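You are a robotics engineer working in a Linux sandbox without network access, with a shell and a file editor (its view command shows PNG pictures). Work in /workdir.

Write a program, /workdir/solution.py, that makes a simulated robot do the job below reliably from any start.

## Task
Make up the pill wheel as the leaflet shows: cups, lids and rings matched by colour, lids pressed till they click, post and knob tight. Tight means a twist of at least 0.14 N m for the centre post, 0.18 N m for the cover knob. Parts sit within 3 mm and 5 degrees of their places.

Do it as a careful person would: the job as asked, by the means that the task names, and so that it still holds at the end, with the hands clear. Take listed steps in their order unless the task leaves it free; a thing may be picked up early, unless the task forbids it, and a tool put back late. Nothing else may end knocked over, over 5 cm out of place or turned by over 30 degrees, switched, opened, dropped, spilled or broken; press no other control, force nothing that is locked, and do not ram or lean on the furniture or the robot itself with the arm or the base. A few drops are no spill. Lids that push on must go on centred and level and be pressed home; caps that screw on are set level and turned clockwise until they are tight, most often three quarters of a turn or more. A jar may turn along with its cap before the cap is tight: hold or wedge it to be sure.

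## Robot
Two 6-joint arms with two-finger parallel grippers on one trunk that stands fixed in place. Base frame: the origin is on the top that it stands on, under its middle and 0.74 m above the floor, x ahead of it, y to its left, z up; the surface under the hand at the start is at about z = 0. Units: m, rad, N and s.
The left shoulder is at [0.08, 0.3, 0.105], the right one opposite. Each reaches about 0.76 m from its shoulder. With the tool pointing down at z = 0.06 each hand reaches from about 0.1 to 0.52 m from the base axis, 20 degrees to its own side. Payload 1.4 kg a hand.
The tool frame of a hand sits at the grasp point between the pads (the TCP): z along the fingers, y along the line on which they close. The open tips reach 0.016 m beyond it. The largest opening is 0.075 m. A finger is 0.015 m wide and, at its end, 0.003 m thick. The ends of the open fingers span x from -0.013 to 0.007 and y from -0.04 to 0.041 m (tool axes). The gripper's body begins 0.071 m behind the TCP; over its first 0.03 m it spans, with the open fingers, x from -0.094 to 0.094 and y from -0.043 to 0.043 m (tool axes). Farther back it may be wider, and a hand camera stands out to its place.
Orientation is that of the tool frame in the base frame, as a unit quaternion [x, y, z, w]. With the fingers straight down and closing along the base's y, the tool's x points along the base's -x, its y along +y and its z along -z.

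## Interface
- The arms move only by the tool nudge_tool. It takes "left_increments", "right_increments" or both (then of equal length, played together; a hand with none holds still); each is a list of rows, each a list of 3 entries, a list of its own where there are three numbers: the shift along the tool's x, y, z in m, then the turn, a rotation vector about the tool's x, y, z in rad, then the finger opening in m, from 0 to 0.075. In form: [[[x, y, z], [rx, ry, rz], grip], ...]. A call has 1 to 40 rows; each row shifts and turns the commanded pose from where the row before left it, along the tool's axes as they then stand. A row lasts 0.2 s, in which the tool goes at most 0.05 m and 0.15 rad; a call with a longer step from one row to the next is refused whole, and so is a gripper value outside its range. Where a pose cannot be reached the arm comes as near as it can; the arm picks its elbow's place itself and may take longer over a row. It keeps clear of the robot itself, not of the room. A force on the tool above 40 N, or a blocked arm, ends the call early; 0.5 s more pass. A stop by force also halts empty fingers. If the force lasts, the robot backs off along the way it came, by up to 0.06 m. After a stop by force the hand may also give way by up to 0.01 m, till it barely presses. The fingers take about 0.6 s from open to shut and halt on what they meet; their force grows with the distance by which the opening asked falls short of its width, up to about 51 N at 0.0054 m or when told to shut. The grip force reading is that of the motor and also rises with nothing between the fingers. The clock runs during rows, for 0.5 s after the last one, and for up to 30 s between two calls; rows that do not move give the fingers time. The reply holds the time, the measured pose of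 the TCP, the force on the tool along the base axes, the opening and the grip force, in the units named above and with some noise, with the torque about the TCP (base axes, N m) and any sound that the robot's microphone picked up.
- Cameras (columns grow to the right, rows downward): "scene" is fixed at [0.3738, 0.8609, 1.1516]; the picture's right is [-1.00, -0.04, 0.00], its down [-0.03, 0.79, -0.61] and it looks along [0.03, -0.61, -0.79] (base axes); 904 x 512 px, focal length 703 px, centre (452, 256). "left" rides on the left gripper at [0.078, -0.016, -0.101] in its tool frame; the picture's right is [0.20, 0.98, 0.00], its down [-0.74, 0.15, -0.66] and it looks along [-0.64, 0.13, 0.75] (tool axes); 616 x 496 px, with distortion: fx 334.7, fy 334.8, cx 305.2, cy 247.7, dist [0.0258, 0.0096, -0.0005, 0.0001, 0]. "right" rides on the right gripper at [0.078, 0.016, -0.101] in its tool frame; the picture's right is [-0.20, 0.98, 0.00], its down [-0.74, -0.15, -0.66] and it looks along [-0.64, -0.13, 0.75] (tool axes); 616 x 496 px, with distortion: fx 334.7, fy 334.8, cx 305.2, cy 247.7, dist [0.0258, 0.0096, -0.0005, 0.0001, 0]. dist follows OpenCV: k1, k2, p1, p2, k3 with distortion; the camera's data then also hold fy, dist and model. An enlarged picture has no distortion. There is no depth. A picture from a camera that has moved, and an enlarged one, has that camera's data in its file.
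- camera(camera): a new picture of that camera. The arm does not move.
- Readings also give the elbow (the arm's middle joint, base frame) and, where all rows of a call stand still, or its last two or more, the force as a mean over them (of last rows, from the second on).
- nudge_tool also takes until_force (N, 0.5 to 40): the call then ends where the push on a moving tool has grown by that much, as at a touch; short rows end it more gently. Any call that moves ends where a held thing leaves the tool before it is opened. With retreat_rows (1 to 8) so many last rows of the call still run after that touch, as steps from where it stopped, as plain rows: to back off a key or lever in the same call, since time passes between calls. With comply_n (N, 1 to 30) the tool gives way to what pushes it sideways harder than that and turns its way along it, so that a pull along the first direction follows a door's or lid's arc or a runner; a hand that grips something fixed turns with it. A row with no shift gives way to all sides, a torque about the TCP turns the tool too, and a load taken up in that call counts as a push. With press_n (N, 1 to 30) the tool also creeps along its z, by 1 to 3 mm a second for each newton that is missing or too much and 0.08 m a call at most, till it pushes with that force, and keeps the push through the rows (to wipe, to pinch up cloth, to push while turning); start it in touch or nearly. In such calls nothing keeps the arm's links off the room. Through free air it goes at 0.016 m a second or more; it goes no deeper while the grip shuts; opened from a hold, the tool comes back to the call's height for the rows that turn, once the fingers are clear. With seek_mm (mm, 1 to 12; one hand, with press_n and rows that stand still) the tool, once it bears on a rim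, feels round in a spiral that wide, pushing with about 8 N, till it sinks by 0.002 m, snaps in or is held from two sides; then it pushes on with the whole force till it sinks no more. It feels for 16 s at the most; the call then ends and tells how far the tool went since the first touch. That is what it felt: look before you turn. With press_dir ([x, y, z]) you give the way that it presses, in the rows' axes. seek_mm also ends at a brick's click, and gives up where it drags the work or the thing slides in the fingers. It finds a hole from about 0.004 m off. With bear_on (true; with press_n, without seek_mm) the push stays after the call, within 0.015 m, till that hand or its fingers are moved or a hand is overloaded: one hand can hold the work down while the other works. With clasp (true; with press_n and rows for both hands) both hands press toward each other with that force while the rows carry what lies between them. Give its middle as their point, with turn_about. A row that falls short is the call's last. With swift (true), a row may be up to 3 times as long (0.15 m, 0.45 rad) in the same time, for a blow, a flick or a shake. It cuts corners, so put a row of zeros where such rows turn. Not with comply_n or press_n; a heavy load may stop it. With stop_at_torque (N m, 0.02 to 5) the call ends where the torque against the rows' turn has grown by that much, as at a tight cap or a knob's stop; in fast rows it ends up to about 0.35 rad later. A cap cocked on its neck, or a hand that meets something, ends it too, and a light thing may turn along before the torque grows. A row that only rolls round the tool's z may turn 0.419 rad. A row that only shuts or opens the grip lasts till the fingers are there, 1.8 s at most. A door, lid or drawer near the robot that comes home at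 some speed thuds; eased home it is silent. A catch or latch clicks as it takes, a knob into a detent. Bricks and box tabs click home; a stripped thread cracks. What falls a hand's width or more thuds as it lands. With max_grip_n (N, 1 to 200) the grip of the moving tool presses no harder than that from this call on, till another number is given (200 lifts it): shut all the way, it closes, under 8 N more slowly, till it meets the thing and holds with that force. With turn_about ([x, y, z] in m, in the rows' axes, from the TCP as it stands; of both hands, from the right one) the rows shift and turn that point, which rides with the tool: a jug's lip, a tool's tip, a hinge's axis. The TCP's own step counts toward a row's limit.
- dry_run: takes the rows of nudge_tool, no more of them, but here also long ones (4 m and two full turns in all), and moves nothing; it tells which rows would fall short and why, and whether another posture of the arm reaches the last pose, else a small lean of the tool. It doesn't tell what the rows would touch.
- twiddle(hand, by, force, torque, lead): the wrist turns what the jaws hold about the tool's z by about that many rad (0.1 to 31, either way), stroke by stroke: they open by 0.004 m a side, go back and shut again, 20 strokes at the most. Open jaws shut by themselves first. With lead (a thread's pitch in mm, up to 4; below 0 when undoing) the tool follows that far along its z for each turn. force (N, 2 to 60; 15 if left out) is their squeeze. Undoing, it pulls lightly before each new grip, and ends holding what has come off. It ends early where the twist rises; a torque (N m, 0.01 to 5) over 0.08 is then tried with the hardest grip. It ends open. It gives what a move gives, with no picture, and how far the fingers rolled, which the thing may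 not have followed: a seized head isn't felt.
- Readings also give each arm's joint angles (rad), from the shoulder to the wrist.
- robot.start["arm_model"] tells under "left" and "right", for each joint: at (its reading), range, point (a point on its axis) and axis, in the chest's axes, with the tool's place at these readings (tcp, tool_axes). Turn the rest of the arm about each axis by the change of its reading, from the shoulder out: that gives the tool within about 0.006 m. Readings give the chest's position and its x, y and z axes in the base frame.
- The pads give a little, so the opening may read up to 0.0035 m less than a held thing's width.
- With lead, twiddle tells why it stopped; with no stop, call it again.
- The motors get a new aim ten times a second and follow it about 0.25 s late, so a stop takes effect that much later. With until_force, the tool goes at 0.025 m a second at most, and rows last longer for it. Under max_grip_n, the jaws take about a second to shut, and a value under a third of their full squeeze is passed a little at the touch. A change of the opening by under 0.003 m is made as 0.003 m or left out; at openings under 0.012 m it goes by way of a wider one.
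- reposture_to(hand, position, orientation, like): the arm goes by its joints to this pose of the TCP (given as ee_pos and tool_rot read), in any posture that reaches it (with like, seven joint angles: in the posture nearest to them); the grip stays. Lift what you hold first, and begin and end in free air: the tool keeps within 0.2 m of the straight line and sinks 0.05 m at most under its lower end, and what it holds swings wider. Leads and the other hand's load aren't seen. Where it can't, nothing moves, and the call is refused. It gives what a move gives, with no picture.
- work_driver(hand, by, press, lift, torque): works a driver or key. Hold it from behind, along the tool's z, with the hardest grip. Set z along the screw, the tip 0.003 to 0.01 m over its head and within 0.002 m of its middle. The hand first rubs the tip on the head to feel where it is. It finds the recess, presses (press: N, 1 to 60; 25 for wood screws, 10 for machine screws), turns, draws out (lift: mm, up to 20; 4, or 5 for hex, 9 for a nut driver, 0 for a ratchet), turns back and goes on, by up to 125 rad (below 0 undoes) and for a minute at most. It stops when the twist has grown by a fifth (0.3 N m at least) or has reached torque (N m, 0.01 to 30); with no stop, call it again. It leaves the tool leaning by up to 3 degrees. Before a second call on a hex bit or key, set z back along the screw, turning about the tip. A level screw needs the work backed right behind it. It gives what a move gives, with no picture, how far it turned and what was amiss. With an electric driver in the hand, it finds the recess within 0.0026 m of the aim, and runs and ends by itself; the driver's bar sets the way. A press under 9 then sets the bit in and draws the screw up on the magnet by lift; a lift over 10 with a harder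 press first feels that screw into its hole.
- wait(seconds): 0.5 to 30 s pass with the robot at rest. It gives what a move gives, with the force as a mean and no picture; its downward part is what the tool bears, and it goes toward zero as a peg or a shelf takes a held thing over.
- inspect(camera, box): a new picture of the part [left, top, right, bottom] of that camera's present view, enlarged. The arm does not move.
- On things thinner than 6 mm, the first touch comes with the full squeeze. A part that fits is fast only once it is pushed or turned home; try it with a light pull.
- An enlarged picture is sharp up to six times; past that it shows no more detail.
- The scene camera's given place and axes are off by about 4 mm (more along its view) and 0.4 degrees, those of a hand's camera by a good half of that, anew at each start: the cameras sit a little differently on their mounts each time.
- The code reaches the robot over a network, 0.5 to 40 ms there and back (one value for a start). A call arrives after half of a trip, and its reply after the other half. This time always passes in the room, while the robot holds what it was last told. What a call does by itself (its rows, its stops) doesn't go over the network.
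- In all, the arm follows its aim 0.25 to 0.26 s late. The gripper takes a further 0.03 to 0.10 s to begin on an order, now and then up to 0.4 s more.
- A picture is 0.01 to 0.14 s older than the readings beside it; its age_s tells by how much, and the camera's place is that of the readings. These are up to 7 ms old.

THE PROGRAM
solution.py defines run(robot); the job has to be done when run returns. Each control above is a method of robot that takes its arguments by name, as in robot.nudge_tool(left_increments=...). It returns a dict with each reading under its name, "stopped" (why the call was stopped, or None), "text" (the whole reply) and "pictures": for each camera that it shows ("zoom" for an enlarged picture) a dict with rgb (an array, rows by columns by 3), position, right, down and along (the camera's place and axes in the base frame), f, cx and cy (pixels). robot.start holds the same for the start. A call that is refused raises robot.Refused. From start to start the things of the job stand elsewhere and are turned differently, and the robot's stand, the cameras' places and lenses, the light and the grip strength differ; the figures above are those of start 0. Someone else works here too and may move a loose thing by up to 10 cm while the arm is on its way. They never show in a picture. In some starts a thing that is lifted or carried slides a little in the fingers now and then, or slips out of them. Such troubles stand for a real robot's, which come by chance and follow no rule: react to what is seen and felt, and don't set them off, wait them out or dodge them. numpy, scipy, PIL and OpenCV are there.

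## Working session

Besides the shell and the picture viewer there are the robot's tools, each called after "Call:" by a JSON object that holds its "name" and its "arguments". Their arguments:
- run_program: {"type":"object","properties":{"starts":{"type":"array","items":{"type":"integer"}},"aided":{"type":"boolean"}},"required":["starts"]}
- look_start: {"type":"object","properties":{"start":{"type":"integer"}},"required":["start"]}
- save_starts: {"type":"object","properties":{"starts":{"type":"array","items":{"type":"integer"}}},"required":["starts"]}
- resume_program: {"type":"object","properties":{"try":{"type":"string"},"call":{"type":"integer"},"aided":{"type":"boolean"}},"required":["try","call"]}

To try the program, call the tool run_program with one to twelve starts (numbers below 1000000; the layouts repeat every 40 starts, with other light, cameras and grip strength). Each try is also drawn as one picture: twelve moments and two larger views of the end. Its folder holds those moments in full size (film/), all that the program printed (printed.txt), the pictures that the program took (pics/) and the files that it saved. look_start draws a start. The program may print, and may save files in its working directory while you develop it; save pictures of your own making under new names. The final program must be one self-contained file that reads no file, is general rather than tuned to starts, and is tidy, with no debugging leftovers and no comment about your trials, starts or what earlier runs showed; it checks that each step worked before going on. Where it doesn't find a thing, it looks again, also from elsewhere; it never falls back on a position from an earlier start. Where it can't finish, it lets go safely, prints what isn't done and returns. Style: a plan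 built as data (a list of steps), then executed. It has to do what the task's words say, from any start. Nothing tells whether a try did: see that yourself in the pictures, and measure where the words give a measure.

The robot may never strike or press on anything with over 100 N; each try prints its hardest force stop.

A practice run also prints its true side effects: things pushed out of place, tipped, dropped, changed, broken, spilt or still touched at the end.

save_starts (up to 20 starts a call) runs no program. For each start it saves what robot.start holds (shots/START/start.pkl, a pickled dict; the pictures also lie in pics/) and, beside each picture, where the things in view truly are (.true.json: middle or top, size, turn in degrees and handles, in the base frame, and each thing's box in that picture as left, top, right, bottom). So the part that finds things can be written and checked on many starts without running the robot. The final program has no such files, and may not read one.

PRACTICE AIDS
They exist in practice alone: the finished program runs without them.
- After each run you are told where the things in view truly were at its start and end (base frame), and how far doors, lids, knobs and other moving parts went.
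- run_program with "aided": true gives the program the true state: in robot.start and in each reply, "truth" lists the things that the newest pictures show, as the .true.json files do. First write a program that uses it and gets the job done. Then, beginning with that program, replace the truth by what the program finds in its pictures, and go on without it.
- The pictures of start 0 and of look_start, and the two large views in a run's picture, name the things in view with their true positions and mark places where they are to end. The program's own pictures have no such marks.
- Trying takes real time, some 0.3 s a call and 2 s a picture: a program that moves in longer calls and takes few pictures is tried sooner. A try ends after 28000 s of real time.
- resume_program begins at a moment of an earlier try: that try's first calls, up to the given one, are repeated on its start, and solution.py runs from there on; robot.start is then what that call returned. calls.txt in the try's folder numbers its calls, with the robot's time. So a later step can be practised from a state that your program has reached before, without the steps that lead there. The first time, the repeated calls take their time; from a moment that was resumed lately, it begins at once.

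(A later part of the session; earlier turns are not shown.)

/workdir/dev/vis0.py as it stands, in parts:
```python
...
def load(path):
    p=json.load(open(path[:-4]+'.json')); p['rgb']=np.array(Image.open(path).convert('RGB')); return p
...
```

```bash
cd /workdir && cat src/c_arm.py src/d_table.py
```

```text
# ---------------------------------------------------------------- arms

UPPER_ARM, FOREARM, WRIST_LINK = 0.264, 0.2522, 0.074
SHOULDER_OUT, SHOULDER_UP, ELBOW_BEND = 0.02, 0.105, 0.2404
CRANK = np.array([0.044, 0.0, 0.1664])  # from the grasp point to the wrist
WIDE_OPEN = 0.075
STILL = [0.0, 0.0, 0.0]
# What an arm's readings may be off by: joint zeros, place and slant of its foot, droop of the wrist, camera mount.
ERROR_SPREAD = np.array([0.02] * 3 + [0.05] * 3 + [0.015] * 3 + [0.008] * 2 + [0.02] * 2 + [0.004] * 3)


def linkage(root, joints):
    """Shoulder, elbow, forearm's end and wrist, and the pose of the tool."""
    swing, lift, elbow, nod, lean, roll = joints
    out = heading(swing)
    pitch = np.pi - ELBOW_BEND - lift - elbow - nod
    links = [root + SHOULDER_OUT * out + SHOULDER_UP * UP]
    for length, slope in ((UPPER_ARM, lift), (FOREARM, lift + elbow), (WRIST_LINK, np.pi - pitch)):
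        links.append(links[-1] + length * (np.sin(slope) * out + np.cos(slope) * UP))
    axes = wrist_axes(swing, pitch, lean, roll)
    return np.array(links), Pose(axes @ FINGERS_DOWN, links[-1] - axes @ CRANK)


def wrist_axes(swing, pitch, lean, roll):
    return turn(UP * swing) @ turn([0, -pitch, 0]) @ turn([lean, 0, 0]) @ turn(UP * roll)


def to_polar(root, pose):
    """Swing and radius of the wrist, height of the grasp point, and the hand's pitch, lean and roll."""
    axes = pose.R @ FINGERS_DOWN
    wrist = pose.p + axes @ CRANK - root
    local = turn(-UP * bearing(wrist)) @ axes
    return np.array([bearing(wrist), np.hypot(wrist[0], wrist[1]), pose.p[2], np.arctan2(-local[0, 2], local[2, 2]),
                     -np.arcsin(np.clip(local[1, 2], -1, 1)), np.arctan2(local[1, 0], local[1, 1])])


def from_polar(root, polar):
    swing, radius, height, pitch, lean, roll = polar
    axes = wrist_axes(swing, pitch, lean, roll)
    place = root + radius * heading(swing) - axes @ CRANK
    return Pose(axes @ FINGERS_DOWN, np.array([place[0], place[1], height]))


def joints_for(root, pose):
    swing, radius, height, pitch, lean, roll = to_polar(root, pose)
    out = radius - WRIST_LINK * np.sin(pitch) - SHOULDER_OUT
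    up = height + (pose.R @ FINGERS_DOWN @ CRANK)[2] + WRIST_LINK * np.cos(pitch) - SHOULDER_UP
    stretch = (out ** 2 + up ** 2 - UPPER_ARM ** 2 - FOREARM ** 2) / (2 * UPPER_ARM * FOREARM)
    elbow = np.arccos(np.clip(stretch, -1, 1))
    lift = np.arctan2(out, up) - np.arctan2(FOREARM * np.sin(elbow), UPPER_ARM + FOREARM * np.cos(elbow))
    return np.array([swing, lift, elbow, np.pi - ELBOW_BEND - pitch - lift - elbow, lean, roll])


def joint_errors(joints, errors):
    pitch = np.pi - ELBOW_BEND - joints[1:4].sum()
    return errors[:6] + [0, 0, 0, errors[11] * np.sin(pitch), errors[12] * np.sin(joints[4]), 0]


class Arm:
    """One arm. Its poses are true ones; what the motors read is corrected by the calibration."""

    def __init__(self, robot, side):
        self.robot, self.side = robot, side
        self.sign = 1 if side == "left" else -1
        self.root = np.array([0.06, 0.3 * self.sign, 0.0])
        back, inward = 2.58, 3.02
        self.lowest = np.array([-inward if self.sign > 0 else -back, -1.53, 0.06, -1.53, -1.53, -2.05])
        self.highest = np.array([back if self.sign > 0 else inward, 2.05, 2.8, 1.53, 1.53, 2.05])
        self.errors = np.zeros(len(ERROR_SPREAD))
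        self.calibrated = False
        self.gap = WIDE_OPEN
        self.load = self.hold = None  # the thing in the hand, and its pose in the tool's axes
        self.note(robot.start)
        self.camera = Camera(robot, side)
        self.mount = self.reading.inverse() @ self.camera.given
        self.mount_shift = np.zeros(3)

    def note(self, reply):
        self.reply = reply
        self.reading = Pose(Rotation.from_quat(reply[self.side + "_tool_rot"]).as_matrix(),
                            np.array(reply[self.side + "_ee_pos"], float))
        self.opening = reply[self.side + "_opening"]
        return reply

    def foot(self, errors):
        slant = turn([errors[9], errors[10], 0])
        return Pose(slant, self.root - slant @ self.root + errors[6:9])

    def true_pose(self, reading, errors):
        joints = joints_for(self.root, reading)
        return self.foot(errors) @ linkage(self.root, joints + joint_errors(joints, errors))[1]

    def lens(self, errors):
        """The camera's pose in the tool's axes."""
        return Pose(turn(errors[13:16]) @ self.mount.R, self.mount.p + self.mount_shift)

    @property
    def pose(self):
        return self.true_pose(self.reading, self.errors)

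    def joints(self, pose):
        """What the joints have to read for the tool to be there."""
        true = joints_for(self.root, self.foot(self.errors).inverse() @ pose)
        return true - joint_errors(true - joint_errors(true, self.errors), self.errors)

    def reserve(self, pose):
        """How far the nearest joint stays from its stop, in rad; negative beyond reach."""
        read = self.joints(pose)
        both = np.array([read, read + joint_errors(read, self.errors)])
        return float(min((both - self.lowest).min(), (self.highest - both).min()))

    def aim(self, pose):
        """The reading that brings the tool there, or as near as the joints allow."""
        return linkage(self.root, np.clip(self.joints(pose), self.lowest + 0.01, self.highest - 0.01))[1]

    def nearest(self, pose):
        return pose if self.reserve(pose) > 0.01 else self.true_pose(self.aim(pose), self.errors)

    def rows(self, path):
        rows, last = [], self.reading
        for pose in path:
            aim = self.aim(pose)
            for between in line(last, aim, 0.045, 0.14):
                step = last.inverse() @ between
                rows.append([step.p.tolist(), turn_vector(step.R).tolist(), self.gap])
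                last = between
        return rows

    def play(self, rows, **options):
        for first in range(0, len(rows), 40):
            self.note(self.robot.nudge_tool(**{self.side + "_increments": rows[first:first + 40]}, **options))
            if self.reply["stopped"]:
                break
        return self.reply["stopped"]

    def pause(self, count=1):
        return [[STILL, STILL, self.gap]] * count

    def follow(self, path, **options):
        return self.play(self.rows(path) + self.pause(), **options)

    def move(self, goal, pace=0.02, **options):
        return self.follow(line(self.pose, goal, pace, 0.12), **options)

    def settle(self, goal, within=0.001, tries=4):
        """Nudges the trailing joints on until the tool is at the goal; tells whether it got there."""
        for attempt in range(tries + 1):
            miss = self.pose.inverse() @ goal
            if np.linalg.norm(miss.p * [1, 1, 0.6]) < within and np.linalg.norm(turn_vector(miss.R)) < 20 * within:
                return True
            if attempt == tries or self.move(goal):
                return False

    def jaws(self, gap, **options):
        self.gap = float(np.clip(gap, 0, WIDE_OPEN))
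        return self.play(self.pause(3), **options)

    def look(self, at=None, radius=0.04):
        view = self.camera.view(self.pose @ self.lens(self.errors), at, radius)
        self.reading = view.pose @ self.mount.inverse()
        view.pose = self.pose @ self.lens(self.errors)
        return view


def line(start, end, pace, twist):
    """Poses in even steps after start, up to end."""
    shift, swivel = end.p - start.p, turn_vector(end.R @ start.R.T)
    count = int(max(np.linalg.norm(shift) / pace, np.linalg.norm(swivel) / twist)) + 1
    return [Pose(turn(swivel * k / count) @ start.R, start.p + shift * k / count) for k in range(1, count + 1)]


# ---------------------------------------------------------------- the table and the room on it

BULK = {  # radius, bottom and top of the cylinders that enclose each kind of thing
    "cup": ((0.0175, 0.0, 0.028),), "lid": ((0.018, 0.0, 0.011),), "knob": ((0.015, 0.0, 0.018),),
    "post": ((0.013, 0.0, POST_BODY), (0.003, POST_BODY, POST_TOP)),
    "cover": ((COVER_RADIUS, 0.0, COVER_ROOF), (0.017, COVER_ROOF, 0.057)),
}
PAGE_WIDTH, PAGE_HEIGHT, PAGE_LEAN = 0.42, 0.297, 0.49
WALL_BEHIND_PAGE = 0.22
FIXTURES = np.array([[0, 0, 0.05, 0.04], [0, 0, 0.04, 0.1]]  # x, y, radius, top: the mast's foot and the arms' feet
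                    + [[0.06, y, 0.045, 0.15] for y in (-0.3, 0.3)]
                    + [[0.06 + x, y + side, 0.024, 0.012] for y in (-0.3, 0.3) for x in (-0.016, 0.016)
                       for side in (-0.08, -0.05, 0.05, 0.08)])
MAST = np.array([[-0.35 * rise, 0, 0.08 + rise, 0.025] for rise in np.arange(0.02, 0.45, 0.025)])
GRAZE = 0.006  # the table and the thing aimed at are well known, so the hand may come this much nearer to them


@dataclass(eq=False)
class Thing:
    """A loose part. Its pose has the origin in the middle of its underside, and z along its axis."""
    kind: str
    paint: str
    pose: Pose = None
    fitted: bool = False

    def __str__(self):
        return f"{self.paint} {self.kind}" if self.kind in ("cup", "lid") else self.kind

    @cached_property
    def points(self):
        return rims(SHAPES[self.kind])

    @property
    def middle(self):
        return self.pose @ self.points.mean(0)

    @property
    def upright(self):
        return self.pose.tilt < 0.4

    @property
    def radius(self):
        return BULK[self.kind][0][0]

    @property
    def width(self):
        """Where the fingers take it."""
        return 2 * max(radius for radius, _ in SHAPES[self.kind])

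    def pillars(self, pose):
        if pose.tilt < 0.4:
            return [[*pose.p[:2], radius, pose.p[2] + top] for radius, _, top in BULK[self.kind]]
        discs = [(pose @ (UP * height), radius) for radius, bottom, top in BULK[self.kind]
                 for height in np.linspace(bottom, top, 4)]
        return [[*middle[:2], radius, middle[2] + radius] for middle, radius in discs]

    @cached_property
    def shell(self):
        """Points that stand for the thing while it is carried."""
        circles = [(radius, height) for radius, bottom, top in BULK[self.kind] for height in (bottom, top)]
        circles += [(radius, 0.0) for radius in np.arange(0.01, self.radius - 0.01, 0.025)]
        return rims(circles, count=24 if self.kind == "cover" else 8)


@lru_cache(maxsize=64)
def hand_balls(gap, sign):
    """Spheres that fill the fingers, the gripper and its camera: x, y, z in the tool's axes, and radius."""
    balls = []
    for z in (0.0145, 0.008, 0.0, -0.01, -0.022, -0.036, -0.052):
        radius = np.interp(z, (-0.06, -0.04, -0.02, 0.0, 0.016), (0.013, 0.011, 0.0065, 0.003, 0.0015))
        first, last = 0.007 - radius, z - 0.021 + 1.4 * radius
        for x in np.linspace(first, last, int((first - last) / max(1.3 * radius, 0.005)) + 2):
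            balls += [[x, side * (gap / 2 + radius), z, radius] for side in (-1, 1)]
    balls += [[x, y, -0.085, 0.02] for x in (-0.076, -0.044, -0.012) for y in (-0.025, 0.0, 0.025)]
    balls += [[-0.044, 0, z, 0.033] for z in (-0.11, -0.14)]
    balls += [[0.03, -0.006 * sign, -0.12, 0.01], [0.055, -0.011 * sign, -0.115, 0.01], [0.084, -0.017 * sign, -0.109, 0.018]]
    return np.array(balls)


def arm_balls(arm, pose, gap):
    """Spheres for the hand, for wrist and forearm, and for the upper arm."""
    hand = hand_balls(round(gap, 3), arm.sign)
    joints = joints_for(arm.root, pose)
    shoulder, elbow, cuff, wrist = linkage(arm.root, joints)[0]
    ahead = np.cross(wrist - cuff, np.cross(heading(joints[0]), UP)) / -WRIST_LINK
    fore = [wrist, wrist + 0.055 * ahead] + [cuff + (elbow - cuff) * part for part in np.linspace(0, 1, 6)]
    upper = [shoulder + (elbow - shoulder) * part for part in np.linspace(0, 1, 7)]
    return (np.column_stack([pose @ hand[:, :3], hand[:, 3]]),
            np.column_stack([fore, np.full(len(fore), 0.038)]), np.column_stack([upper, np.full(len(upper), 0.033)]))


def gap_to_pillars(balls, pillars):
    if not len(pillars):
        return 1.0
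    aside = np.linalg.norm(balls[:, None, :2] - pillars[:, :2], axis=2) - pillars[:, 2]
    above = balls[:, None, 2] - pillars[:, 3]
    distance = np.hypot(np.maximum(aside, 0), np.maximum(above, 0)) + np.minimum(np.maximum(aside, above), 0)
    return float((distance - balls[:, 3:]).min())


def gap_to_balls(balls, others):
    return float((np.linalg.norm(balls[:, None, :3] - others[:, :3], axis=2) - balls[:, 3:] - others[:, 3]).min())


class Table:
    """What is known to stand on the table."""

    def __init__(self, arms):
        self.arms = arms
        self.wheel = None  # its x points to the red ring
        self.leaflet = None  # origin in the middle of the page's lower edge, x out of the page
        self.post, self.cover, self.knob = Thing("post", "grey"), Thing("cover", "white"), Thing("knob", "teal")
        self.cups = {colour: Thing("cup", colour) for colour in COLOURS}
        self.lids = {colour: Thing("lid", colour) for colour in COLOURS}
        self.things = [self.post, *self.cups.values(), *self.lids.values(), self.cover, self.knob]

    def seat(self, thing):
        """Where the thing belongs, in the wheel's axes."""
        centre = ring_place(thing.paint) if thing.kind in ("cup", "lid") else np.zeros(3)
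        return centre + UP * SEAT_HEIGHTS[thing.kind]

    def move_wheel(self, pose):
        for thing in self.things:
            if thing.fitted:
                thing.pose = standing(pose @ self.seat(thing))
        self.wheel = pose

    def standing_things(self):
        held = [arm.load for arm in self.arms]
        return [thing for thing in self.things if thing.pose is not None and thing not in held]

    def pillars(self, without=None):
        pillars = [pillar for thing in self.standing_things() if thing is not without for pillar in thing.pillars(thing.pose)]
        if self.wheel is not None:
            x, y, z = self.wheel.p
            pillars += [[x, y, 0.1, z + DECK], [x, y, 0.004, z + STUD_TOP]]
            pillars += [[*(self.wheel @ ring_place(colour))[:2], RING[1][0], z + RING[1][1]] for colour in COLOURS]
        return np.array(pillars + FIXTURES.tolist())

    def gap_to_leaflet(self, balls):
        if self.leaflet is None:
            return 1.0
        x, y, z = (self.leaflet.inverse() @ balls[:, :3]).T
        beyond = np.array([x * np.cos(PAGE_LEAN) + z * np.sin(PAGE_LEAN), np.abs(y) - PAGE_WIDTH / 2,
                           z - PAGE_HEIGHT * np.cos(PAGE_LEAN)])
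        page = np.linalg.norm(np.maximum(beyond, 0), axis=0) + np.minimum(beyond.max(0), 0)
        return float((np.minimum(page, x + WALL_BEHIND_PAGE) - balls[:, 3]).min())


class Room:
    """Tells how much room one arm has at a pose, among the things as they stand now."""

    def __init__(self, table, arm, target=None, target_pose=None, other_arm=False):
        self.table, self.arm = table, arm
        self.pillars = table.pillars(without=target)
        self.aimed_at = np.array(target.pillars(target_pose) if target_pose is not None else [])
        self.balls = MAST
        if other_arm:
            other = next(one for one in table.arms if one is not arm)
            self.balls = np.vstack([MAST, *arm_balls(other, other.pose, other.gap)])

    def at(self, pose, gap, carried=None):
        hand, fore, upper = arm_balls(self.arm, pose, gap)
        if carried is not None:
            hand = np.vstack([hand, np.column_stack([pose @ carried, np.zeros(len(carried))])])
        moving = np.vstack([hand, fore])
        known = min((moving[:, 2] - moving[:, 3]).min(), gap_to_pillars(moving, self.aimed_at),
                    gap_to_balls(np.vstack([hand, fore[:2]]), upper))
        return min(known + GRAZE, gap_to_pillars(moving, self.pillars), gap_to_balls(np.vstack([moving, upper]), self.balls),
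                   self.table.gap_to_leaflet(moving))


def route(table, arm, goal):
    """A path to the goal: up as far as needed, round the arm's foot, drawn in if need be, and down."""
    room = Room(table, arm, other_arm=True)
    carried = None if arm.load is None else arm.hold @ arm.load.shell
    wanted = 0.025 if arm.calibrated else 0.04
    ends = [(pose.p, room.at(pose, arm.gap, carried) - 0.003) for pose in (arm.pose, goal)]
    start, end = (to_polar(arm.root, pose) for pose in (arm.pose, goal))
    options = []
    for tucked, height in itertools.product((1.0, 0.32, 0.24, 0.18), (0.07, 0.095, 0.12, 0.145, 0.17, 0.2)):
        corners = [start.copy() for _ in range(3)] + [end.copy() for _ in range(3)]
        for index in (1, 2, 3, 4):
            corners[index][2] = max(corners[index][2], height)
        for index in (2, 3):
            corners[index][1] = min(corners[index][1], tucked)
        path = []
        for a, b in zip(corners, corners[1:]):
            count = int(np.ceil(np.linalg.norm((b - a) / [0.03 / max(a[1], b[1], 0.25), 0.03, 0.025, 0.11, 0.11, 0.135])))
            path += [arm.nearest(from_polar(arm.root, a + (b - a) * k / count)) for k in range(1, count + 1)]
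        spare = min((room.at(pose, arm.gap, carried) - min(wanted, *(had + 0.25 * span(pose.p, place) for place, had in ends))
                     for pose in path), default=0.0)
        if spare >= 0:
            return path
        options.append((spare, path))
    spare, path = max(options, key=lambda option: option[0])
    if spare < 0.008 - wanted:
        raise Trouble(f"the {arm.side} arm has no free way")
    return path
```

```bash
cd /workdir && cat src/e_sight.py src/f_hands.py dev/build.sh dev/aid.py dev/res.sh dev/off.py dev/sh.py dev/e6.py dev/e7.py
```

```text
# ---------------------------------------------------------------- the hands' cameras

RANGE_ERROR = {"cup": 0.014, "lid": 0.008, "knob": 0.015, "post": 0.015, "cover": 0.02}  # of a distance told by size


def fingertip(side, gap):
    """The last 16 mm of a finger, in the tool's axes."""
    corners = np.array([(6.2, 0.3, 16), (6.2, 3.1, 16), (-4.8, 0.3, 16), (-4.8, 3.1, 16),
                        (6.2, 0.8, 0), (6.2, 6.5, 0), (-20.5, 0.8, 0), (-20.5, 3.6, 0)]) / 1000
    return (corners + [0, gap / 2, 0]) * [1, side, 1]


def wheel_solids(table):
    solids = [(colour, rims(RING, ring_place(colour))) for colour in COLOURS]
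    return solids + [(thing.paint, thing.points + table.seat(thing))
                     for thing in table.things if thing.fitted and thing.kind in ("cup", "lid")]


def landmarks(table):
    """Things of bright colour whose places are known: name, paint, outline and pose."""
    return [thing for thing in table.standing_things() if thing.kind in ("cup", "lid") and thing.upright and not thing.fitted]


def swivel_to_landmarks(view, table):
    """Turns the camera's pose till the colours in the picture lie on the landmarks."""
    marks = [(thing.paint, thing.middle) for thing in landmarks(table)]
    marks += [(colour, table.wheel @ (ring_place(colour) + UP * DECK)) for colour in COLOURS]
    reach, votes = 60, 0.0
    for paint, place in marks:
        if view.shows(place):
            blurred = cv2.GaussianBlur(view.mask(paint), (0, 0), min(40.0, 0.014 * view.scale(place)))
            padded = cv2.copyMakeBorder(blurred, *[reach] * 4, cv2.BORDER_CONSTANT, value=0)
            votes = votes + cv2.getRectSubPix(padded, (2 * reach + 1,) * 2, tuple(view.project(place) + reach))
    if np.max(votes) > 0:
        down, right = (np.array(np.unravel_index(np.argmax(votes), votes.shape)) - reach) / view.focal[::-1]
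        view.pose = view.pose @ Pose(turn([0.9 * down, -0.9 * right, 0]), np.zeros(3))


def sightings(view, table):
    """Landmarks in the picture: place on the table, place in the camera's axes, and the worth of that distance."""
    swivel_to_landmarks(view, table)
    found = []
    if view.shows(table.wheel.p):
        pose, share = fit(view, wheel_solids(table), table.wheel, 0.012, 0.06)
        if share > 0.5:
            found += [(table.wheel @ spot, pose @ spot, 1.0) for spot in (ring_place(colour) + UP * DECK for colour in COLOURS)]
    for thing in landmarks(table):
        if view.shows(thing.middle, 0.025) and view.scale(thing.middle) > 900:
            guess, score = match(view, thing.paint, thing.points, thing.pose, 0.02)
            pose, share = fit(view, [(thing.paint, thing.points)], guess, 0.006, 1e-4)
            if score > 0.6 and share > 0.7:
                found.append((thing.middle, pose @ thing.points.mean(0), 0.25))
    return [(place, view.pose.inverse() @ seen, worth) for place, seen, worth in found]


def mount_offset(arm, view):
    """Where the open fingertips show in the picture, against where they should."""
    guess = view.pose @ arm.lens(arm.errors).inverse()
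    pose, share = fit(view, [("dark", fingertip(side, arm.opening)) for side in (-1, 1)], guess, 0.004, 1e-4)
    return (guess.inverse() @ pose).p if share > 0.5 else None


def solve_errors(arm, records):
    def misses(errors):
        parts = [errors / ERROR_SPREAD]
        for reading, places, seen, worth in records:
            miss = (arm.true_pose(reading, errors) @ arm.lens(errors)).inverse() @ places - seen
            rays = seen / np.linalg.norm(seen, axis=1, keepdims=True)
            miss -= rays * (miss * rays).sum(1, keepdims=True) * (1 - worth[:, None])
            parts.append(miss.ravel() / 0.0012)
        return np.concatenate(parts)

    solution = least_squares(misses, arm.errors, loss="soft_l1", x_scale=ERROR_SPREAD, max_nfev=25)
    arm.errors = solution.x
    return float(np.median(np.abs(solution.fun[len(ERROR_SPREAD):]))) * 0.0012


def vantage(table, arm, place, pitch, lean, roll):
    """A pose from which the hand's camera has the place well in view, or None."""
    room = Room(table, arm, other_arm=True)
    swing = bearing(place - arm.root)
    for back, short in itertools.product((0.115, 0.15), (0.0, 0.04, -0.04, 0.08)):
        axes = wrist_axes(swing, pitch, lean, roll) @ FINGERS_DOWN
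        pose = Pose(axes, place - short * heading(swing) - axes @ [-0.015, 0, back])
        if arm.reserve(pose) > 0.05 and room.at(pose, WIDE_OPEN) > 0.035:
            return pose
    return None


def calibrate(table, arm, centre):
    """Looks at the landmarks round the centre from several sides, and finds what the readings are off by."""
    postures = [(0.1, 0, 0), (0.1, 0, -0.8), (0.15, 0, -1.6), (0.15, 0.45, -1.5), (0.65, 0, 0), (0.15, -0.45, 1.5),
                (0.15, 0, 1.6), (0.1, 0, 0.8), (0.35, 0.3, 0.3), (0.35, -0.3, -0.3)]
    records, scatter = [], 1.0
    arm.jaws(WIDE_OPEN)
    offsets = []
    for posture in postures:
        pose = vantage(table, arm, centre, *posture)
        if pose is None:
            continue
        arm.follow(route(table, arm, pose))
        view = arm.look()
        offset = mount_offset(arm, view)
        if offset is not None:
            offsets.append(arm.mount_shift - offset)
            arm.mount_shift = np.median(offsets, axis=0)
        found = sightings(view, table)
        if found:
            records.append((arm.reading, *(np.array(column) for column in zip(*found))))
            scatter = solve_errors(arm, records)
    if len(records) < 3 or scatter > 0.002 or not offsets:
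        raise Trouble(f"the {arm.side} arm could not be calibrated")
    arm.calibrated = True


def pinpoint(view, thing, guess, slack, hidden_by=()):
    """The pose of a thing that rests near the guess, or None."""
    guess, score = match(view, thing.paint, thing.points, guess, slack)
    sway = 1e-4 if guess.tilt < 0.4 else np.array([1e-4, 1e-4, 0.15])
    pose, share = fit(view, [(thing.paint, thing.points)], guess, 0.005, sway, hidden_by)
    if score < 0.4 or share < 0.45:
        return None
    middle = thing.points.mean(0)
    ray = pose @ middle - view.pose.p
    by_size, by_height = (RANGE_ERROR[thing.kind] * ray[2]) ** -2, 0.002 ** -2
    return pose.shifted(ray * (guess @ middle - pose @ middle)[2] / ray[2] * by_height / (by_size + by_height))


def track_wheel(table, view, hidden_by=()):
    """Finds the wheel anew, near where it was; tells whether that worked."""
    pose, share = fit(view, wheel_solids(table), table.wheel, 0.008, np.array([0.01, 0.01, 0.08]), hidden_by)
    if share > 0.4:
        table.move_wheel(pose)
    return share > 0.4


# ---------------------------------------------------------------- taking and setting down

TIP_HEIGHTS = {"cup": 0.013, "lid": 0.003, "knob": 0.0035, "post": 0.022, "cover": 0.0455}  # over the thing's underside
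SQUEEZE = {"cup": 14, "lid": 16, "knob": 22, "post": 25, "cover": 30}
PAD = np.array([0.001, 0.0, 0.010])
FINGER_ENDS = np.array([[0.007, 0.0, 0.016], [-0.005, 0.0, 0.016]])
LEEWAY = 0.007  # between each finger and the thing, on the way down
HOVER = 0.045
ROOMY = 0.014
YAWS = np.radians(np.arange(0, 360, 10))


def grasp_pose(thing, pose, yaw, pitch, higher=0.0):
    """The tool's pose for pinching the thing across its axis."""
    axes = facing(yaw, pitch)
    if pose.tilt < 0.4:
        pinch, tips = pose.p, pose.p[2] + TIP_HEIGHTS[thing.kind] + higher
    else:
        pinch = pose @ (UP * 0.6 * BULK[thing.kind][0][2])
        tips = pinch[2] - 0.008
    place = pinch - axes @ PAD
    return Pose(axes, np.array([place[0], place[1], tips - (FINGER_ENDS @ axes[2]).min()]))


def above(pose, height=HOVER):
    """Up from a grasp; a leaning hand also draws back a little."""
    return pose.shifted(height * (UP - 0.35 * pose.R[:, 2] * [1, 1, 0]))


def merit(arm, room, pose, gap):
    """How good a pose is to work at; None if it won't do."""
    reserve = arm.reserve(pose)
    if reserve < 0.02:
        return None
    space = min(room.at(pose, gap), room.at(arm.nearest(above(pose, 0.025)), gap) - 0.002)
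    if space < 0.003:
        return None
    return min(space, ROOMY) / ROOMY + 0.3 * min(reserve / 0.15, 1) - 0.02 * abs(arm.joints(pose)[5])


def grasps(table, arm, thing, pose, pitches):
    """The ways for this arm to take the thing, best first: merit and (yaw, pitch, higher)."""
    room = Room(table, arm, thing, pose)
    along = bearing(pose.R[:, 2])
    yaws = YAWS if pose.tilt < 0.4 else (along, along + np.pi)
    found = []
    for yaw, pitch in itertools.product(yaws, pitches):
        for higher in (0.0, 0.005) if thing.kind == "cup" and pitch > 0.7 else (0.0,):
            worth = merit(arm, room, grasp_pose(thing, pose, yaw, pitch, higher), thing.width + 2 * LEEWAY)
            if worth is not None:
                found.append((worth - 0.5 * abs(pitch) - 20 * higher, (yaw, pitch, higher)))
    return sorted(found, reverse=True)


def lower_onto(arm, goal, within):
    """Comes down the last stretch in corrected steps."""
    arm.settle(above(goal, 0.012), 1.5 * within, tries=3)
    arm.move(above(goal, 0.002))
    return arm.settle(goal, within, tries=3)


def take(table, arm, thing, way):
    """Takes the thing and lifts it. Returns False, with the hand empty, if it isn't where it was."""
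    arm.gap = thing.width + 2 * LEEWAY
    arm.follow(route(table, arm, arm.nearest(above(grasp_pose(thing, thing.pose, *way)))))
    seen = pinpoint(arm.look(thing.middle, 0.04), thing, thing.pose, 0.018)
    if seen is None:
        return False
    thing.pose = seen
    lower_onto(arm, grasp_pose(thing, seen, *way), 0.0012)
    arm.jaws(0, max_grip_n=SQUEEZE[thing.kind])
    hold = arm.pose.inverse() @ thing.pose
    arm.load, arm.hold = thing, hold.shifted([0, -(hold @ thing.points.mean(0))[1], 0])
    return True


def let_go(arm, leeway=0.005):
    arm.load.pose = arm.pose @ arm.hold
    arm.jaws(arm.load.width + 2 * leeway)
    arm.load = arm.hold = None


#!/bin/bash
# usage: build.sh [extra dev files]
cd /workdir; cat src/*.py "$@" > solution.py; python -m py_compile solution.py
import pickle
np.set_printoptions(precision=2,suppress=True,linewidth=170)
TRUTH={}
def soak(r):
    for t in r.get('truth',[]): TRUTH[t['name']]=t
    return r
def tname(t): return {'cup':t.paint+' pill cup','lid':t.paint+' cup lid','post':'centre post','cover':'clear cover','knob':'cover knob'}[t.kind]
def tpose(thing):
    t=TRUTH[tname(thing)]; c=np.array(t['centre'],float)
    if thing.kind=='post' and c[2]<0.02:
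        a=heading(np.radians(t['yaw'])); print('post truth',t); return None
    c[2]=t['foot_top_z'][0]; return standing(c)
def truth_table(robot,table):
    soak(robot.start); soak(robot.camera(camera='scene'))
    for th in table.things:
        if tname(th) in TRUTH: th.pose=tpose(th)
    t=TRUTH['pill wheel base']; table.wheel=standing([*t['centre'][:2],0],np.radians(t['yaw']-90))
    table.leaflet=standing(table.wheel@np.array([-0.22,0.13,0])if False else table.wheel.p+0.23*heading(np.radians(t['yaw']+90))+0.13*heading(np.radians(t['yaw'])),np.radians(t['yaw']-90))
def show(arm,tag=''):
    r=arm.reply; h=arm.side; P=arm.pose
    extra=[l for l in r['text'].split('\n') if not l.startswith(('left_','right_','chest','time_s'))]
    print(f"{tag:14s} t={r['time_s']} p={P.p*1000} tilt={np.degrees(Pose(P.R@FINGERS_DOWN,P.p).tilt):.1f} yaw={np.degrees(bearing(-P.R[:,0])):.0f} F={r[h+'_contact_force']} T={r[h+'_ft_torque']} o={r[h+'_opening']} g={r[h+'_grip_force']}",r['stopped'] or '',extra or '')
class Spy:
    def __init__(s,robot): s._r=robot; s.start=robot.start; s.n=0
    def __getattr__(s,name):
        f=getattr(s._r,name)
        def call(**k):
            s.n+=1; return soak(f(**k))
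        return call
def pose_out(p): return None if p is None else (p.R.tolist(),p.p.tolist())
def pose_in(p): return None if p is None else Pose(np.array(p[0]),np.array(p[1]))
def checkpoint(robot,table,tag):
    st=dict(n=robot.n,wheel=pose_out(table.wheel),leaflet=pose_out(table.leaflet),things=[(pose_out(t.pose),t.fitted) for t in table.things],
      arms=[dict(errors=a.errors.tolist(),cal=a.calibrated,gap=float(a.gap),load=None if a.load is None else table.things.index(a.load),hold=pose_out(a.hold),mount=pose_out(a.mount),shift=a.mount_shift.tolist()) for a in table.arms])
    open(f'ck_{tag}.txt','w').write(repr(st)); print('checkpoint',tag,'call',robot.n)
def restore(robot,st):
    robot.start=dict(robot.wait(seconds=0.5)); robot.start['pictures']={n:robot.camera(camera=n)['pictures'][n] for n in('scene','left','right')}
    robot.n+=st['n']
    table=Table([Arm(robot,'left'),Arm(robot,'right')]); table.wheel=pose_in(st['wheel']); table.leaflet=pose_in(st['leaflet'])
    for t,(p,f) in zip(table.things,st['things']): t.pose=pose_in(p); t.fitted=f
    for a,d in zip(table.arms,st['arms']):
        a.errors=np.array(d['errors']); a.calibrated=d['cal']; a.gap=d['gap']; a.load=None if d['load'] is None else table.things[d['load']]; a.hold=pose_in(d['hold']); a.mount=pose_in(d['mount']); a.mount_shift=np.array(d['shift'])
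    return table
def tshow(*names):
    for n in names:
        t=TRUTH.get(n); print('   truth',n,t and (t['centre'],t['yaw'],t['tilt'],t['foot_top_z'],{k:v for k,v in t.items() if k not in('name','centre','size','yaw','tilt','foot_top_z','box')}))
#!/bin/bash
# usage: res.sh checkpoint-file dev-file...
cd /workdir; ck=$1; shift; (cat src/*.py dev/aid.py; echo "CK=$(cat $ck)"; cat "$@") > solution.py; python -m py_compile solution.py
import glob,json,sys
exec(''.join(open(f).read() for f in sorted(glob.glob('/workdir/src/*.py'))))
import pickle
from PIL import Image
np.set_printoptions(precision=2,suppress=True,linewidth=170)
def load(path):
    d=json.load(open(path.replace('.png','.json'))); d['rgb']=np.array(Image.open(path).convert('RGB')); return View(d)
def overlay(v,solids,pose,reach=3,im=None):
    im=(v.rgb*255).astype(np.uint8).copy() if im is None else im
    for paint,pts in solids:
        sp,px,nr=outline(v,pose,pts); off=edge_offsets(v,paint,px,nr,reach)
        for u,n,o in zip(px,nr,off):
            cv2.circle(im,tuple(np.round(u*16).astype(int)),14,(0,0,0) if np.isfinite(o) else (255,0,0),-1,cv2.LINE_AA,4)
            if np.isfinite(o): cv2.circle(im,tuple(np.round((u+n*o)*16).astype(int)),14,(0,255,255),-1,cv2.LINE_AA,4)
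    return im
def sheet(ims,cols,path='/workdir/view/a.png',size=None):
    if size: ims=[cv2.resize(i,size,interpolation=cv2.INTER_AREA) for i in ims]
    ims=ims+[np.zeros_like(ims[0])]*(-len(ims)%cols)
    Image.fromarray(np.vstack([np.hstack(ims[i:i+cols]) for i in range(0,len(ims),cols)])).save(path)
import sys,glob,numpy as np,cv2
from PIL import Image
run=sys.argv[1]; cols=int(sys.argv[2]); ims=[]
for n in sys.argv[3:]:
    f=glob.glob(f'/workdir/runs/{run}*/pics/{int(n):03d}_*.png')[0]; im=cv2.resize(np.array(Image.open(f).convert('RGB')),(616,496),interpolation=cv2.INTER_AREA); cv2.putText(im,n,(8,28),0,0.9,(255,0,0),2); ims.append(im)
ims+=[ims[0]*0]*(-len(ims)%cols)
S=np.vstack([np.hstack(ims[i:i+cols]) for i in range(0,len(ims),cols)])
if S.shape[1]>1500: k=1500/S.shape[1]; S=cv2.resize(S,None,fx=k,fy=k,interpolation=cv2.INTER_AREA)
Image.fromarray(S).save('/workdir/view/a.png')
def seat_pose(table,arm,thing,release=0.005):
    room=Room(table,arm,thing); best=[]
    for yaw in YAWS:
        pose=standing(table.wheel@table.seat(thing),yaw)@arm.hold.inverse()
        w=merit(arm,room,pose,thing.width+2*release)
        if w is not None: best.append((w,yaw))
    return max(best)[1]
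def run(robot):
    robot=Spy(robot)
    left,right=Arm(robot,'left'),Arm(robot,'right'); table=Table([left,right]); truth_table(robot,table)
    right.follow(route(table,right,from_polar(right.root,[-0.9,0.2,0.15,0,0,0])))
    left.follow(route(table,left,from_polar(left.root,[1.2,0.2,0.15,0,0,0])))
    truth_table(robot,table)
    calibrate(table,left,table.wheel.p)
    checkpoint(robot,table,'cal')
    th=table.post
    G=grasps(table,left,th,th.pose,(0,0.2,0.4,0.6)); print(G[:3])
    print(take(table,left,th,G[0][1])); show(left,'taken'); print(left.hold.p*1000)
    left.move(above(left.pose)); show(left,'lifted')
    spot=standing([0.33,0.0,0]); 
    opts=[]
    for x,y in itertools.product(np.arange(0.15,0.45,0.02),np.arange(-0.1,0.55,0.02)):
        if span((x,y),left.root)<0.42 and gap_to_pillars(np.array([[x,y,0,0]]),table.pillars())>0.05:
            for yaw in YAWS[::3]:
                w=merit(left,Room(table,left,th),standing([x,y,0],yaw)@left.hold.inverse(),0.04)
                if w is not None: opts.append((w-span((x,y),th.pose.p),x,y,yaw))
    w,x,y,yaw=max(opts); print('spot',w,x,y,yaw); goal=standing([x,y,0],yaw)@left.hold.inverse()
    left.follow(route(table,left,above(goal,0.03))); left.settle(above(goal,0.005),0.002); show(left,'over')
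    left.play(left.pause(6),press_n=2,press_dir=(left.pose.R.T@-UP).tolist()); show(left,'pressed'); print((left.pose@left.hold).p*1000)
    let_go(left); show(left,'let go'); th.pose=standing([*th.pose.p[:2],0]); left.move(above(left.pose,0.06)); show(left,'up')
    G=grasps(table,left,th,th.pose,(0,)); print(G[:2])
    print(take(table,left,th,G[0][1])); show(left,'taken'); print(left.hold.p*1000,th.pose.p*1000); tshow('centre post')
    left.move(above(left.pose)); show(left,'lifted')
    v=left.look((left.pose@left.hold)@th.points.mean(0),0.04); f,sh=fit(v,[(th.paint,th.points)],left.pose@left.hold,0.004,0.02); print('in hand',sh,(left.pose.inverse()@f).p*1000)
    R=wrist_axes(bearing(table.wheel.p-left.root),0,0,1.75)@FINGERS_DOWN
    def goal(h): return Pose(R,table.wheel@(UP*h)-R@left.hold.p)
    left.follow(route(table,left,goal(0.06))); print(track_wheel(table,left.look()),table.wheel.p*1000); tshow('pill wheel base')
    left.settle(goal(0.035),0.001); print(track_wheel(table,left.look()),table.wheel.p*1000)
    print(left.settle(goal(0.028),0.0006,6)); show(left,'aligned'); left.look(table.wheel@(UP*0.025),0.04); tshow('centre post')
    checkpoint(robot,table,'over')
    left.play(left.pause(10),press_n=4); show(left,'pressed'); print((left.pose@left.hold).p*1000); left.look(table.wheel@(UP*0.025),0.04); tshow('centre post')
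    checkpoint(robot,table,'on')
    for k in range(3):
        left.note(robot.twiddle(hand='left',by=6.3,force=20,torque=0.22,lead=1.25)); show(left,'twiddle'); left.look(); tshow('centre post','pill wheel base')
def run(robot):
    robot=Spy(robot); table=restore(robot,CK); left,right=table.arms; th=table.post
    c=left.pose.p.copy(); c[:2]=table.wheel.p[:2]; off=left.pose.inverse()@c
    def twist(by,steps,**k):
        P=left.pose; yaw=bearing(-P.R[:,0]); c=np.array([*table.wheel.p[:2],P.p[2]])
        path=[Pose(facing(yaw-by*i/steps),c-facing(yaw-by*i/steps)@off) for i in range(1,steps+1)]
        left.play(left.rows(path)+left.pause(2),**k)
    done=False
    for stroke in range(9):
        left.jaws(0,max_grip_n=30)
        for i in range(4):
            twist(0.9,8,press_n=5,stop_at_torque=0.2); r=left.reply
            left.look(); t=TRUTH['centre post']; b=TRUTH['pill wheel base']
            print(stroke,i,'p',left.pose.p*1000,'yaw %.0f'%np.degrees(bearing(-left.pose.R[:,0])),'Fz',r['left_contact_force'][2],'Tz',r['left_ft_torque'][2],'| post',t['foot_top_z'][0],t['yaw'],'base',b['centre'][:2],b['yaw'],(r['stopped'] or '')[:60],[l for l in r['text'].split('\n') if not l.startswith(('left','right','chest','time_s','stopped'))])
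            if r['stopped']: done=True; break
        if done: break
        z=left.pose.p[2]; left.play(left.pause(3),press_n=1); left.jaws(0.036); 
        P=left.pose; left.settle(Pose(P.R,np.array([*P.p[:2],z])),0.001)
        twist(left.joints(left.pose)[5]-1.8,28); P=left.pose; yaw=bearing(-P.R[:,0]); left.settle(Pose(facing(yaw),np.array([*table.wheel.p[:2],z])-facing(yaw)@off),0.001)
        track_wheel(table,left.look())
    print(r['stopped']); checkpoint(robot,table,'stop')
    for i in range(10):
        twist(0.05,2,press_n=8); r=left.reply
        left.look(); t=TRUTH['centre post']; b=TRUTH['pill wheel base']
        print('p',left.pose.p*1000,'yaw %.1f'%np.degrees(bearing(-left.pose.R[:,0])),'Fz',r['left_contact_force'][2],'Tz',r['left_ft_torque'][2],'| post',t['foot_top_z'][0],t['yaw'],'base',b['centre'][:2],b['yaw'],(r['stopped'] or '')[:60],[l for l in r['text'].split('\n') if not l.startswith(('left','right','chest','time_s','stopped'))])
```

View /workdir/start0/pics/000_scene.png

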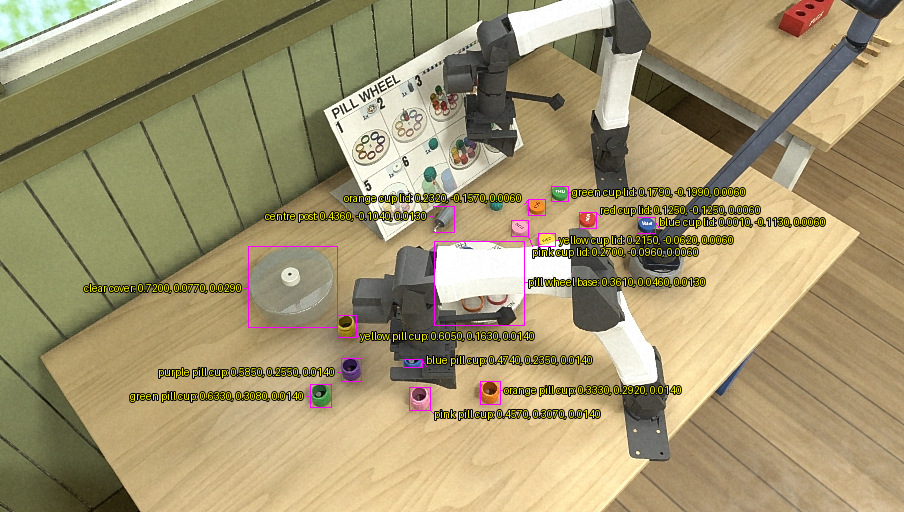

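```bash
cd /workdir && ls runs shots/0 shots/0/pics && python -c "
import json
d=json.load(open('shots/0/pics/000_scene.true.json'))
print(type(d))
for t in (d if isinstance(d,list) else d['things']): print(t)
"; cat dev/vis0.py dev/col.py | head -90
```

```text
runs:
003_start16
004_start16
005_start16
005_start45
005_start5
006_start16
007_start16
007_start28
007_start5
007_start62
008_start0
008_start16
009_start28
009_start5
010_start28
011_start28
012_start28

shots/0:
pics
start.pkl

shots/0/pics:
000_left.json
000_left.png
000_left.true.json
000_right.json
000_right.png
000_right.true.json
000_scene.json
000_scene.png
000_scene.true.json
<class 'dict'>
{'name': 'pill wheel base', 'centre': [0.361, 0.046, 0.013], 'size': [0.2, 0.2, 0.025], 'yaw': -134.0, 'tilt': 0, 'foot_top_z': [0.0, 0.025], 'box': [434, 241, 524, 325]}
{'name': 'red pill cup', 'centre': [0.532, 0.105, 0.014], 'size': [0.035, 0.035, 0.028], 'yaw': -10.0, 'tilt': 0, 'foot_top_z': [0.0, 0.028]}
{'name': 'orange pill cup', 'centre': [0.333, 0.292, 0.014], 'size': [0.035, 0.035, 0.028], 'yaw': -5.0, 'tilt': 0, 'foot_top_z': [0.0, 0.028], 'box': [480, 381, 500, 404]}
{'name': 'yellow pill cup', 'centre': [0.605, 0.163, 0.014], 'size': [0.035, 0.035, 0.028], 'yaw': 164.0, 'tilt': 0, 'foot_top_z': [0.0, 0.028], 'box': [337, 315, 356, 337]}
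{'name': 'green pill cup', 'centre': [0.633, 0.308, 0.014], 'size': [0.035, 0.035, 0.028], 'yaw': 148.0, 'tilt': 0, 'foot_top_z': [0.0, 0.028], 'box': [310, 384, 331, 407]}
{'name': 'blue pill cup', 'centre': [0.474, 0.235, 0.014], 'size': [0.035, 0.035, 0.028], 'yaw': -65.0, 'tilt': 0, 'foot_top_z': [0.0, 0.028], 'box': [403, 359, 422, 367]}
{'name': 'purple pill cup', 'centre': [0.585, 0.255, 0.014], 'size': [0.035, 0.035, 0.028], 'yaw': 137.0, 'tilt': 0, 'foot_top_z': [0.0, 0.028], 'box': [341, 358, 361, 381]}
{'name': 'pink pill cup', 'centre': [0.457, 0.307, 0.014], 'size': [0.035, 0.035, 0.028], 'yaw': -65.0, 'tilt': 0, 'foot_top_z': [0.0, 0.028], 'box': [409, 387, 430, 410]}
{'name': 'clear cover', 'centre': [0.72, 0.077, 0.029], 'size': [0.169, 0.169, 0.057], 'yaw': -127.0, 'tilt': 0, 'foot_top_z': [0.0, 0.057], 'box': [248, 246, 337, 327]}
{'name': 'red cup lid', 'centre': [0.125, -0.125, 0.006], 'size': [0.036, 0.036, 0.011], 'yaw': 78.0, 'tilt': 0, 'foot_top_z': [0.0, 0.011], 'box': [579, 212, 596, 228]}
{'name': 'orange cup lid', 'centre': [0.232, -0.157, 0.006], 'size': [0.036, 0.036, 0.011], 'yaw': -112.0, 'tilt': 0, 'foot_top_z': [0.0, 0.011], 'box': [528, 199, 545, 215]}
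{'name': 'yellow cup lid', 'centre': [0.215, -0.062, 0.006], 'size': [0.036, 0.036, 0.011], 'yaw': -154.0, 'tilt': 0, 'foot_top_z': [0.0, 0.011], 'box': [538, 233, 555, 246]}
{'name': 'green cup lid', 'centre': [0.179, -0.199, 0.006], 'size': [0.036, 0.036, 0.011], 'yaw': 177.0, 'tilt': 0, 'foot_top_z': [0.0, 0.011], 'box': [551, 186, 568, 201]}
{'name': 'blue cup lid', 'centre': [0.001, -0.113, 0.006], 'size': [0.036, 0.036, 0.011], 'yaw': -1.0, 'tilt': 0, 'foot_top_z': [0.0, 0.011], 'box': [637, 217, 655, 233]}
{'name': 'pink cup lid', 'centre': [0.27, -0.096, 0.006], 'size': [0.036, 0.036, 0.011], 'yaw': -39.0, 'tilt': 0, 'foot_top_z': [0.0, 0.011], 'box': [511, 220, 528, 236]}
{'name': 'centre post', 'centre': [0.436, -0.104, 0.013], 'size': [0.026, 0.026, 0.068], 'yaw': 63.0, 'tilt': 90, 'foot_top_z': [0.0, 0.026], 'box': [433, 206, 454, 232]}
import numpy as np, cv2, json, pickle
from scipy.spatial.transform import Rotation as Rot
from scipy.optimize import least_squares
from PIL import Image
COL=['red','orange','yellow','green','blue','purple','pink']
HUE=dict(red=(-6,16,.55),orange=(16,34,.62),yellow=(37,62,.6),green=(85,148,.28),teal=(150,190,.3),blue=(200,245,.3),purple=(250,305,.25),pink=(310,368,.16))
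def load(path):
    p=json.load(open(path[:-4]+'.json')); p['rgb']=np.array(Image.open(path).convert('RGB')); return p
class View:
    def __init__(s,p):
        s.K=np.array([[p['f'],0,p['cx']],[0,p.get('fy',p['f']),p['cy']],[0,0,1.]])
        s.rgb=p['rgb']
        if 'dist' in p: s.rgb=cv2.undistort(s.rgb,s.K,np.array(p['dist'],float))
        s.R=Rot.from_matrix(np.array([p['right'],p['down'],p['along']]).T).as_matrix(); s.t=np.array(p['position'],float)
        s.f=s.rgb.astype(np.float32)
        s.hsv=cv2.cvtColor(cv2.GaussianBlur(s.f,(0,0),0.7)/255,cv2.COLOR_RGB2HSV)
    def mask(s,c):
        lo,hi,sm=HUE[c]; h,sa,v=s.hsv[...,0],s.hsv[...,1],s.hsv[...,2]
        m=((h-lo)%360<hi-lo)&(sa>sm)&(v>0.1)
        if c=='pink': m&=sa<0.55
        return m
    def proj(s,X,R=None,t=None):
        R=s.R if R is None else R; t=s.t if t is None else t
        c=(np.asarray(X)-t)@R
        return c[...,:2]/c[...,2:]*[s.K[0,0],s.K[1,1]]+s.K[:2,2]
    def on(s,uv,z):
        d=s.R@np.linalg.solve(s.K,[uv[0],uv[1],1]); return s.t+d*(z-s.t[2])/d[2]
def circ(c,r,z,a):
    return np.stack([c[0]+r*np.cos(a),c[1]+r*np.sin(a),np.full_like(a,z)],-1)
def samp(img,P):
    return cv2.remap(img,P[...,0].astype(np.float32),P[...,1].astype(np.float32),cv2.INTER_LINEAR)
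def edges(v,mask,uv,n,reach):
    o=np.arange(-reach-3,reach+3.01,0.5)
    P=uv[:,None]+n[:,None]*o[None,:,None]
    m=samp(mask.astype(np.float32),P)>0.5; c=samp(v.f,P)
    out=np.full(len(uv),np.nan)
    for i in range(len(uv)):
        k=[j for j in range(5,len(o)-6) if m[i,j-2:j+1].all() and not m[i,j+1:j+5].any()]
        if not k: continue
        j=min(k,key=lambda j:abs(o[j]))
        a,b=c[i,j-3],c[i,j+4]
        if b.max()<0.45*np.percentile(v.f[::16,::16].max(-1),70) : continue
        d=a-b; w=np.clip((c[i,j-3:j+5]-b)@d/(d@d+1e-6),0,1)
        out[i]=o[j-3]+0.5*(w.sum()-0.5)
    return out
import json,pickle,numpy as np,cv2
# colour statistics of the parts relative to the table, from truth boxes
pts={}
tabs=[]
for s in range(40):
    st=pickle.load(open(f'shots/{s}/start.pkl','rb'))
    for c in ['scene','left','right']:
        rgb=st['pictures'][c]['rgb'].astype(np.float32)
        hsv=cv2.cvtColor(rgb/255,cv2.COLOR_RGB2HSV)
        m=(hsv[...,0]>22)&(hsv[...,0]<48)&(hsv[...,1]>0.2)&(hsv[...,1]<0.65)&(hsv[...,2]>0.45)
        for t in json.load(open(f'shots/{s}/pics/000_{c}.true.json'))['things']:
            if 'box' not in t or not ('cup' in t['name'] or 'knob' in t['name'] or 'post' in t['name']): continue
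            l,tp,r,b=t['box']; w=r-l;h=b-tp
            if min(w,h)<0.75*max(w,h) or w<10: continue
            ctx=(slice(max(0,tp-2*h),b+2*h),slice(max(0,l-2*w),r+2*w))
            if m[ctx].sum()<50: continue
            tab=np.median(rgb[ctx][m[ctx]],0); tabs.append(tab)
            p=rgb[int(tp+.2*h):int(b-.2*h),int(l+.2*w):int(r-.2*w)].reshape(-1,3)
            pts.setdefault(t['name'],[]).append((np.median(p,0),tab,c))
tabs=np.array(tabs)
ht=cv2.cvtColor(tabs[None]/255,cv2.COLOR_RGB2HSV)[0]
print('table hsv pct',np.percentile(ht,[0,5,50,95,100],axis=0).round(2))
ref=np.array([200,168,120.],np.float32)
for n,v in sorted(pts.items()):
    a=np.array([x[0] for x in v]); t=np.array([x[1] for x in v])
    g=ref/t; g/=g.mean(1,keepdims=True)
    out=[]
    for k,b in (('raw',a),('bal',a*g)):
        h=cv2.cvtColor(b[None].astype(np.float32)/255,cv2.COLOR_RGB2HSV)[0]
        if 'red' in n or 'pink' in n: h[:,0]=(h[:,0]+180)%360-180
        out.append(k+' H%s S%s'%(np.percentile(h[:,0],[3,50,97]).round(0),np.percentile(h[:,1],[3,50,97]).round(2)))
    print(n,len(v),*out,'V/tab',np.percentile(a.max(1)/t.max(1),[3,50,97]).round(2))
```

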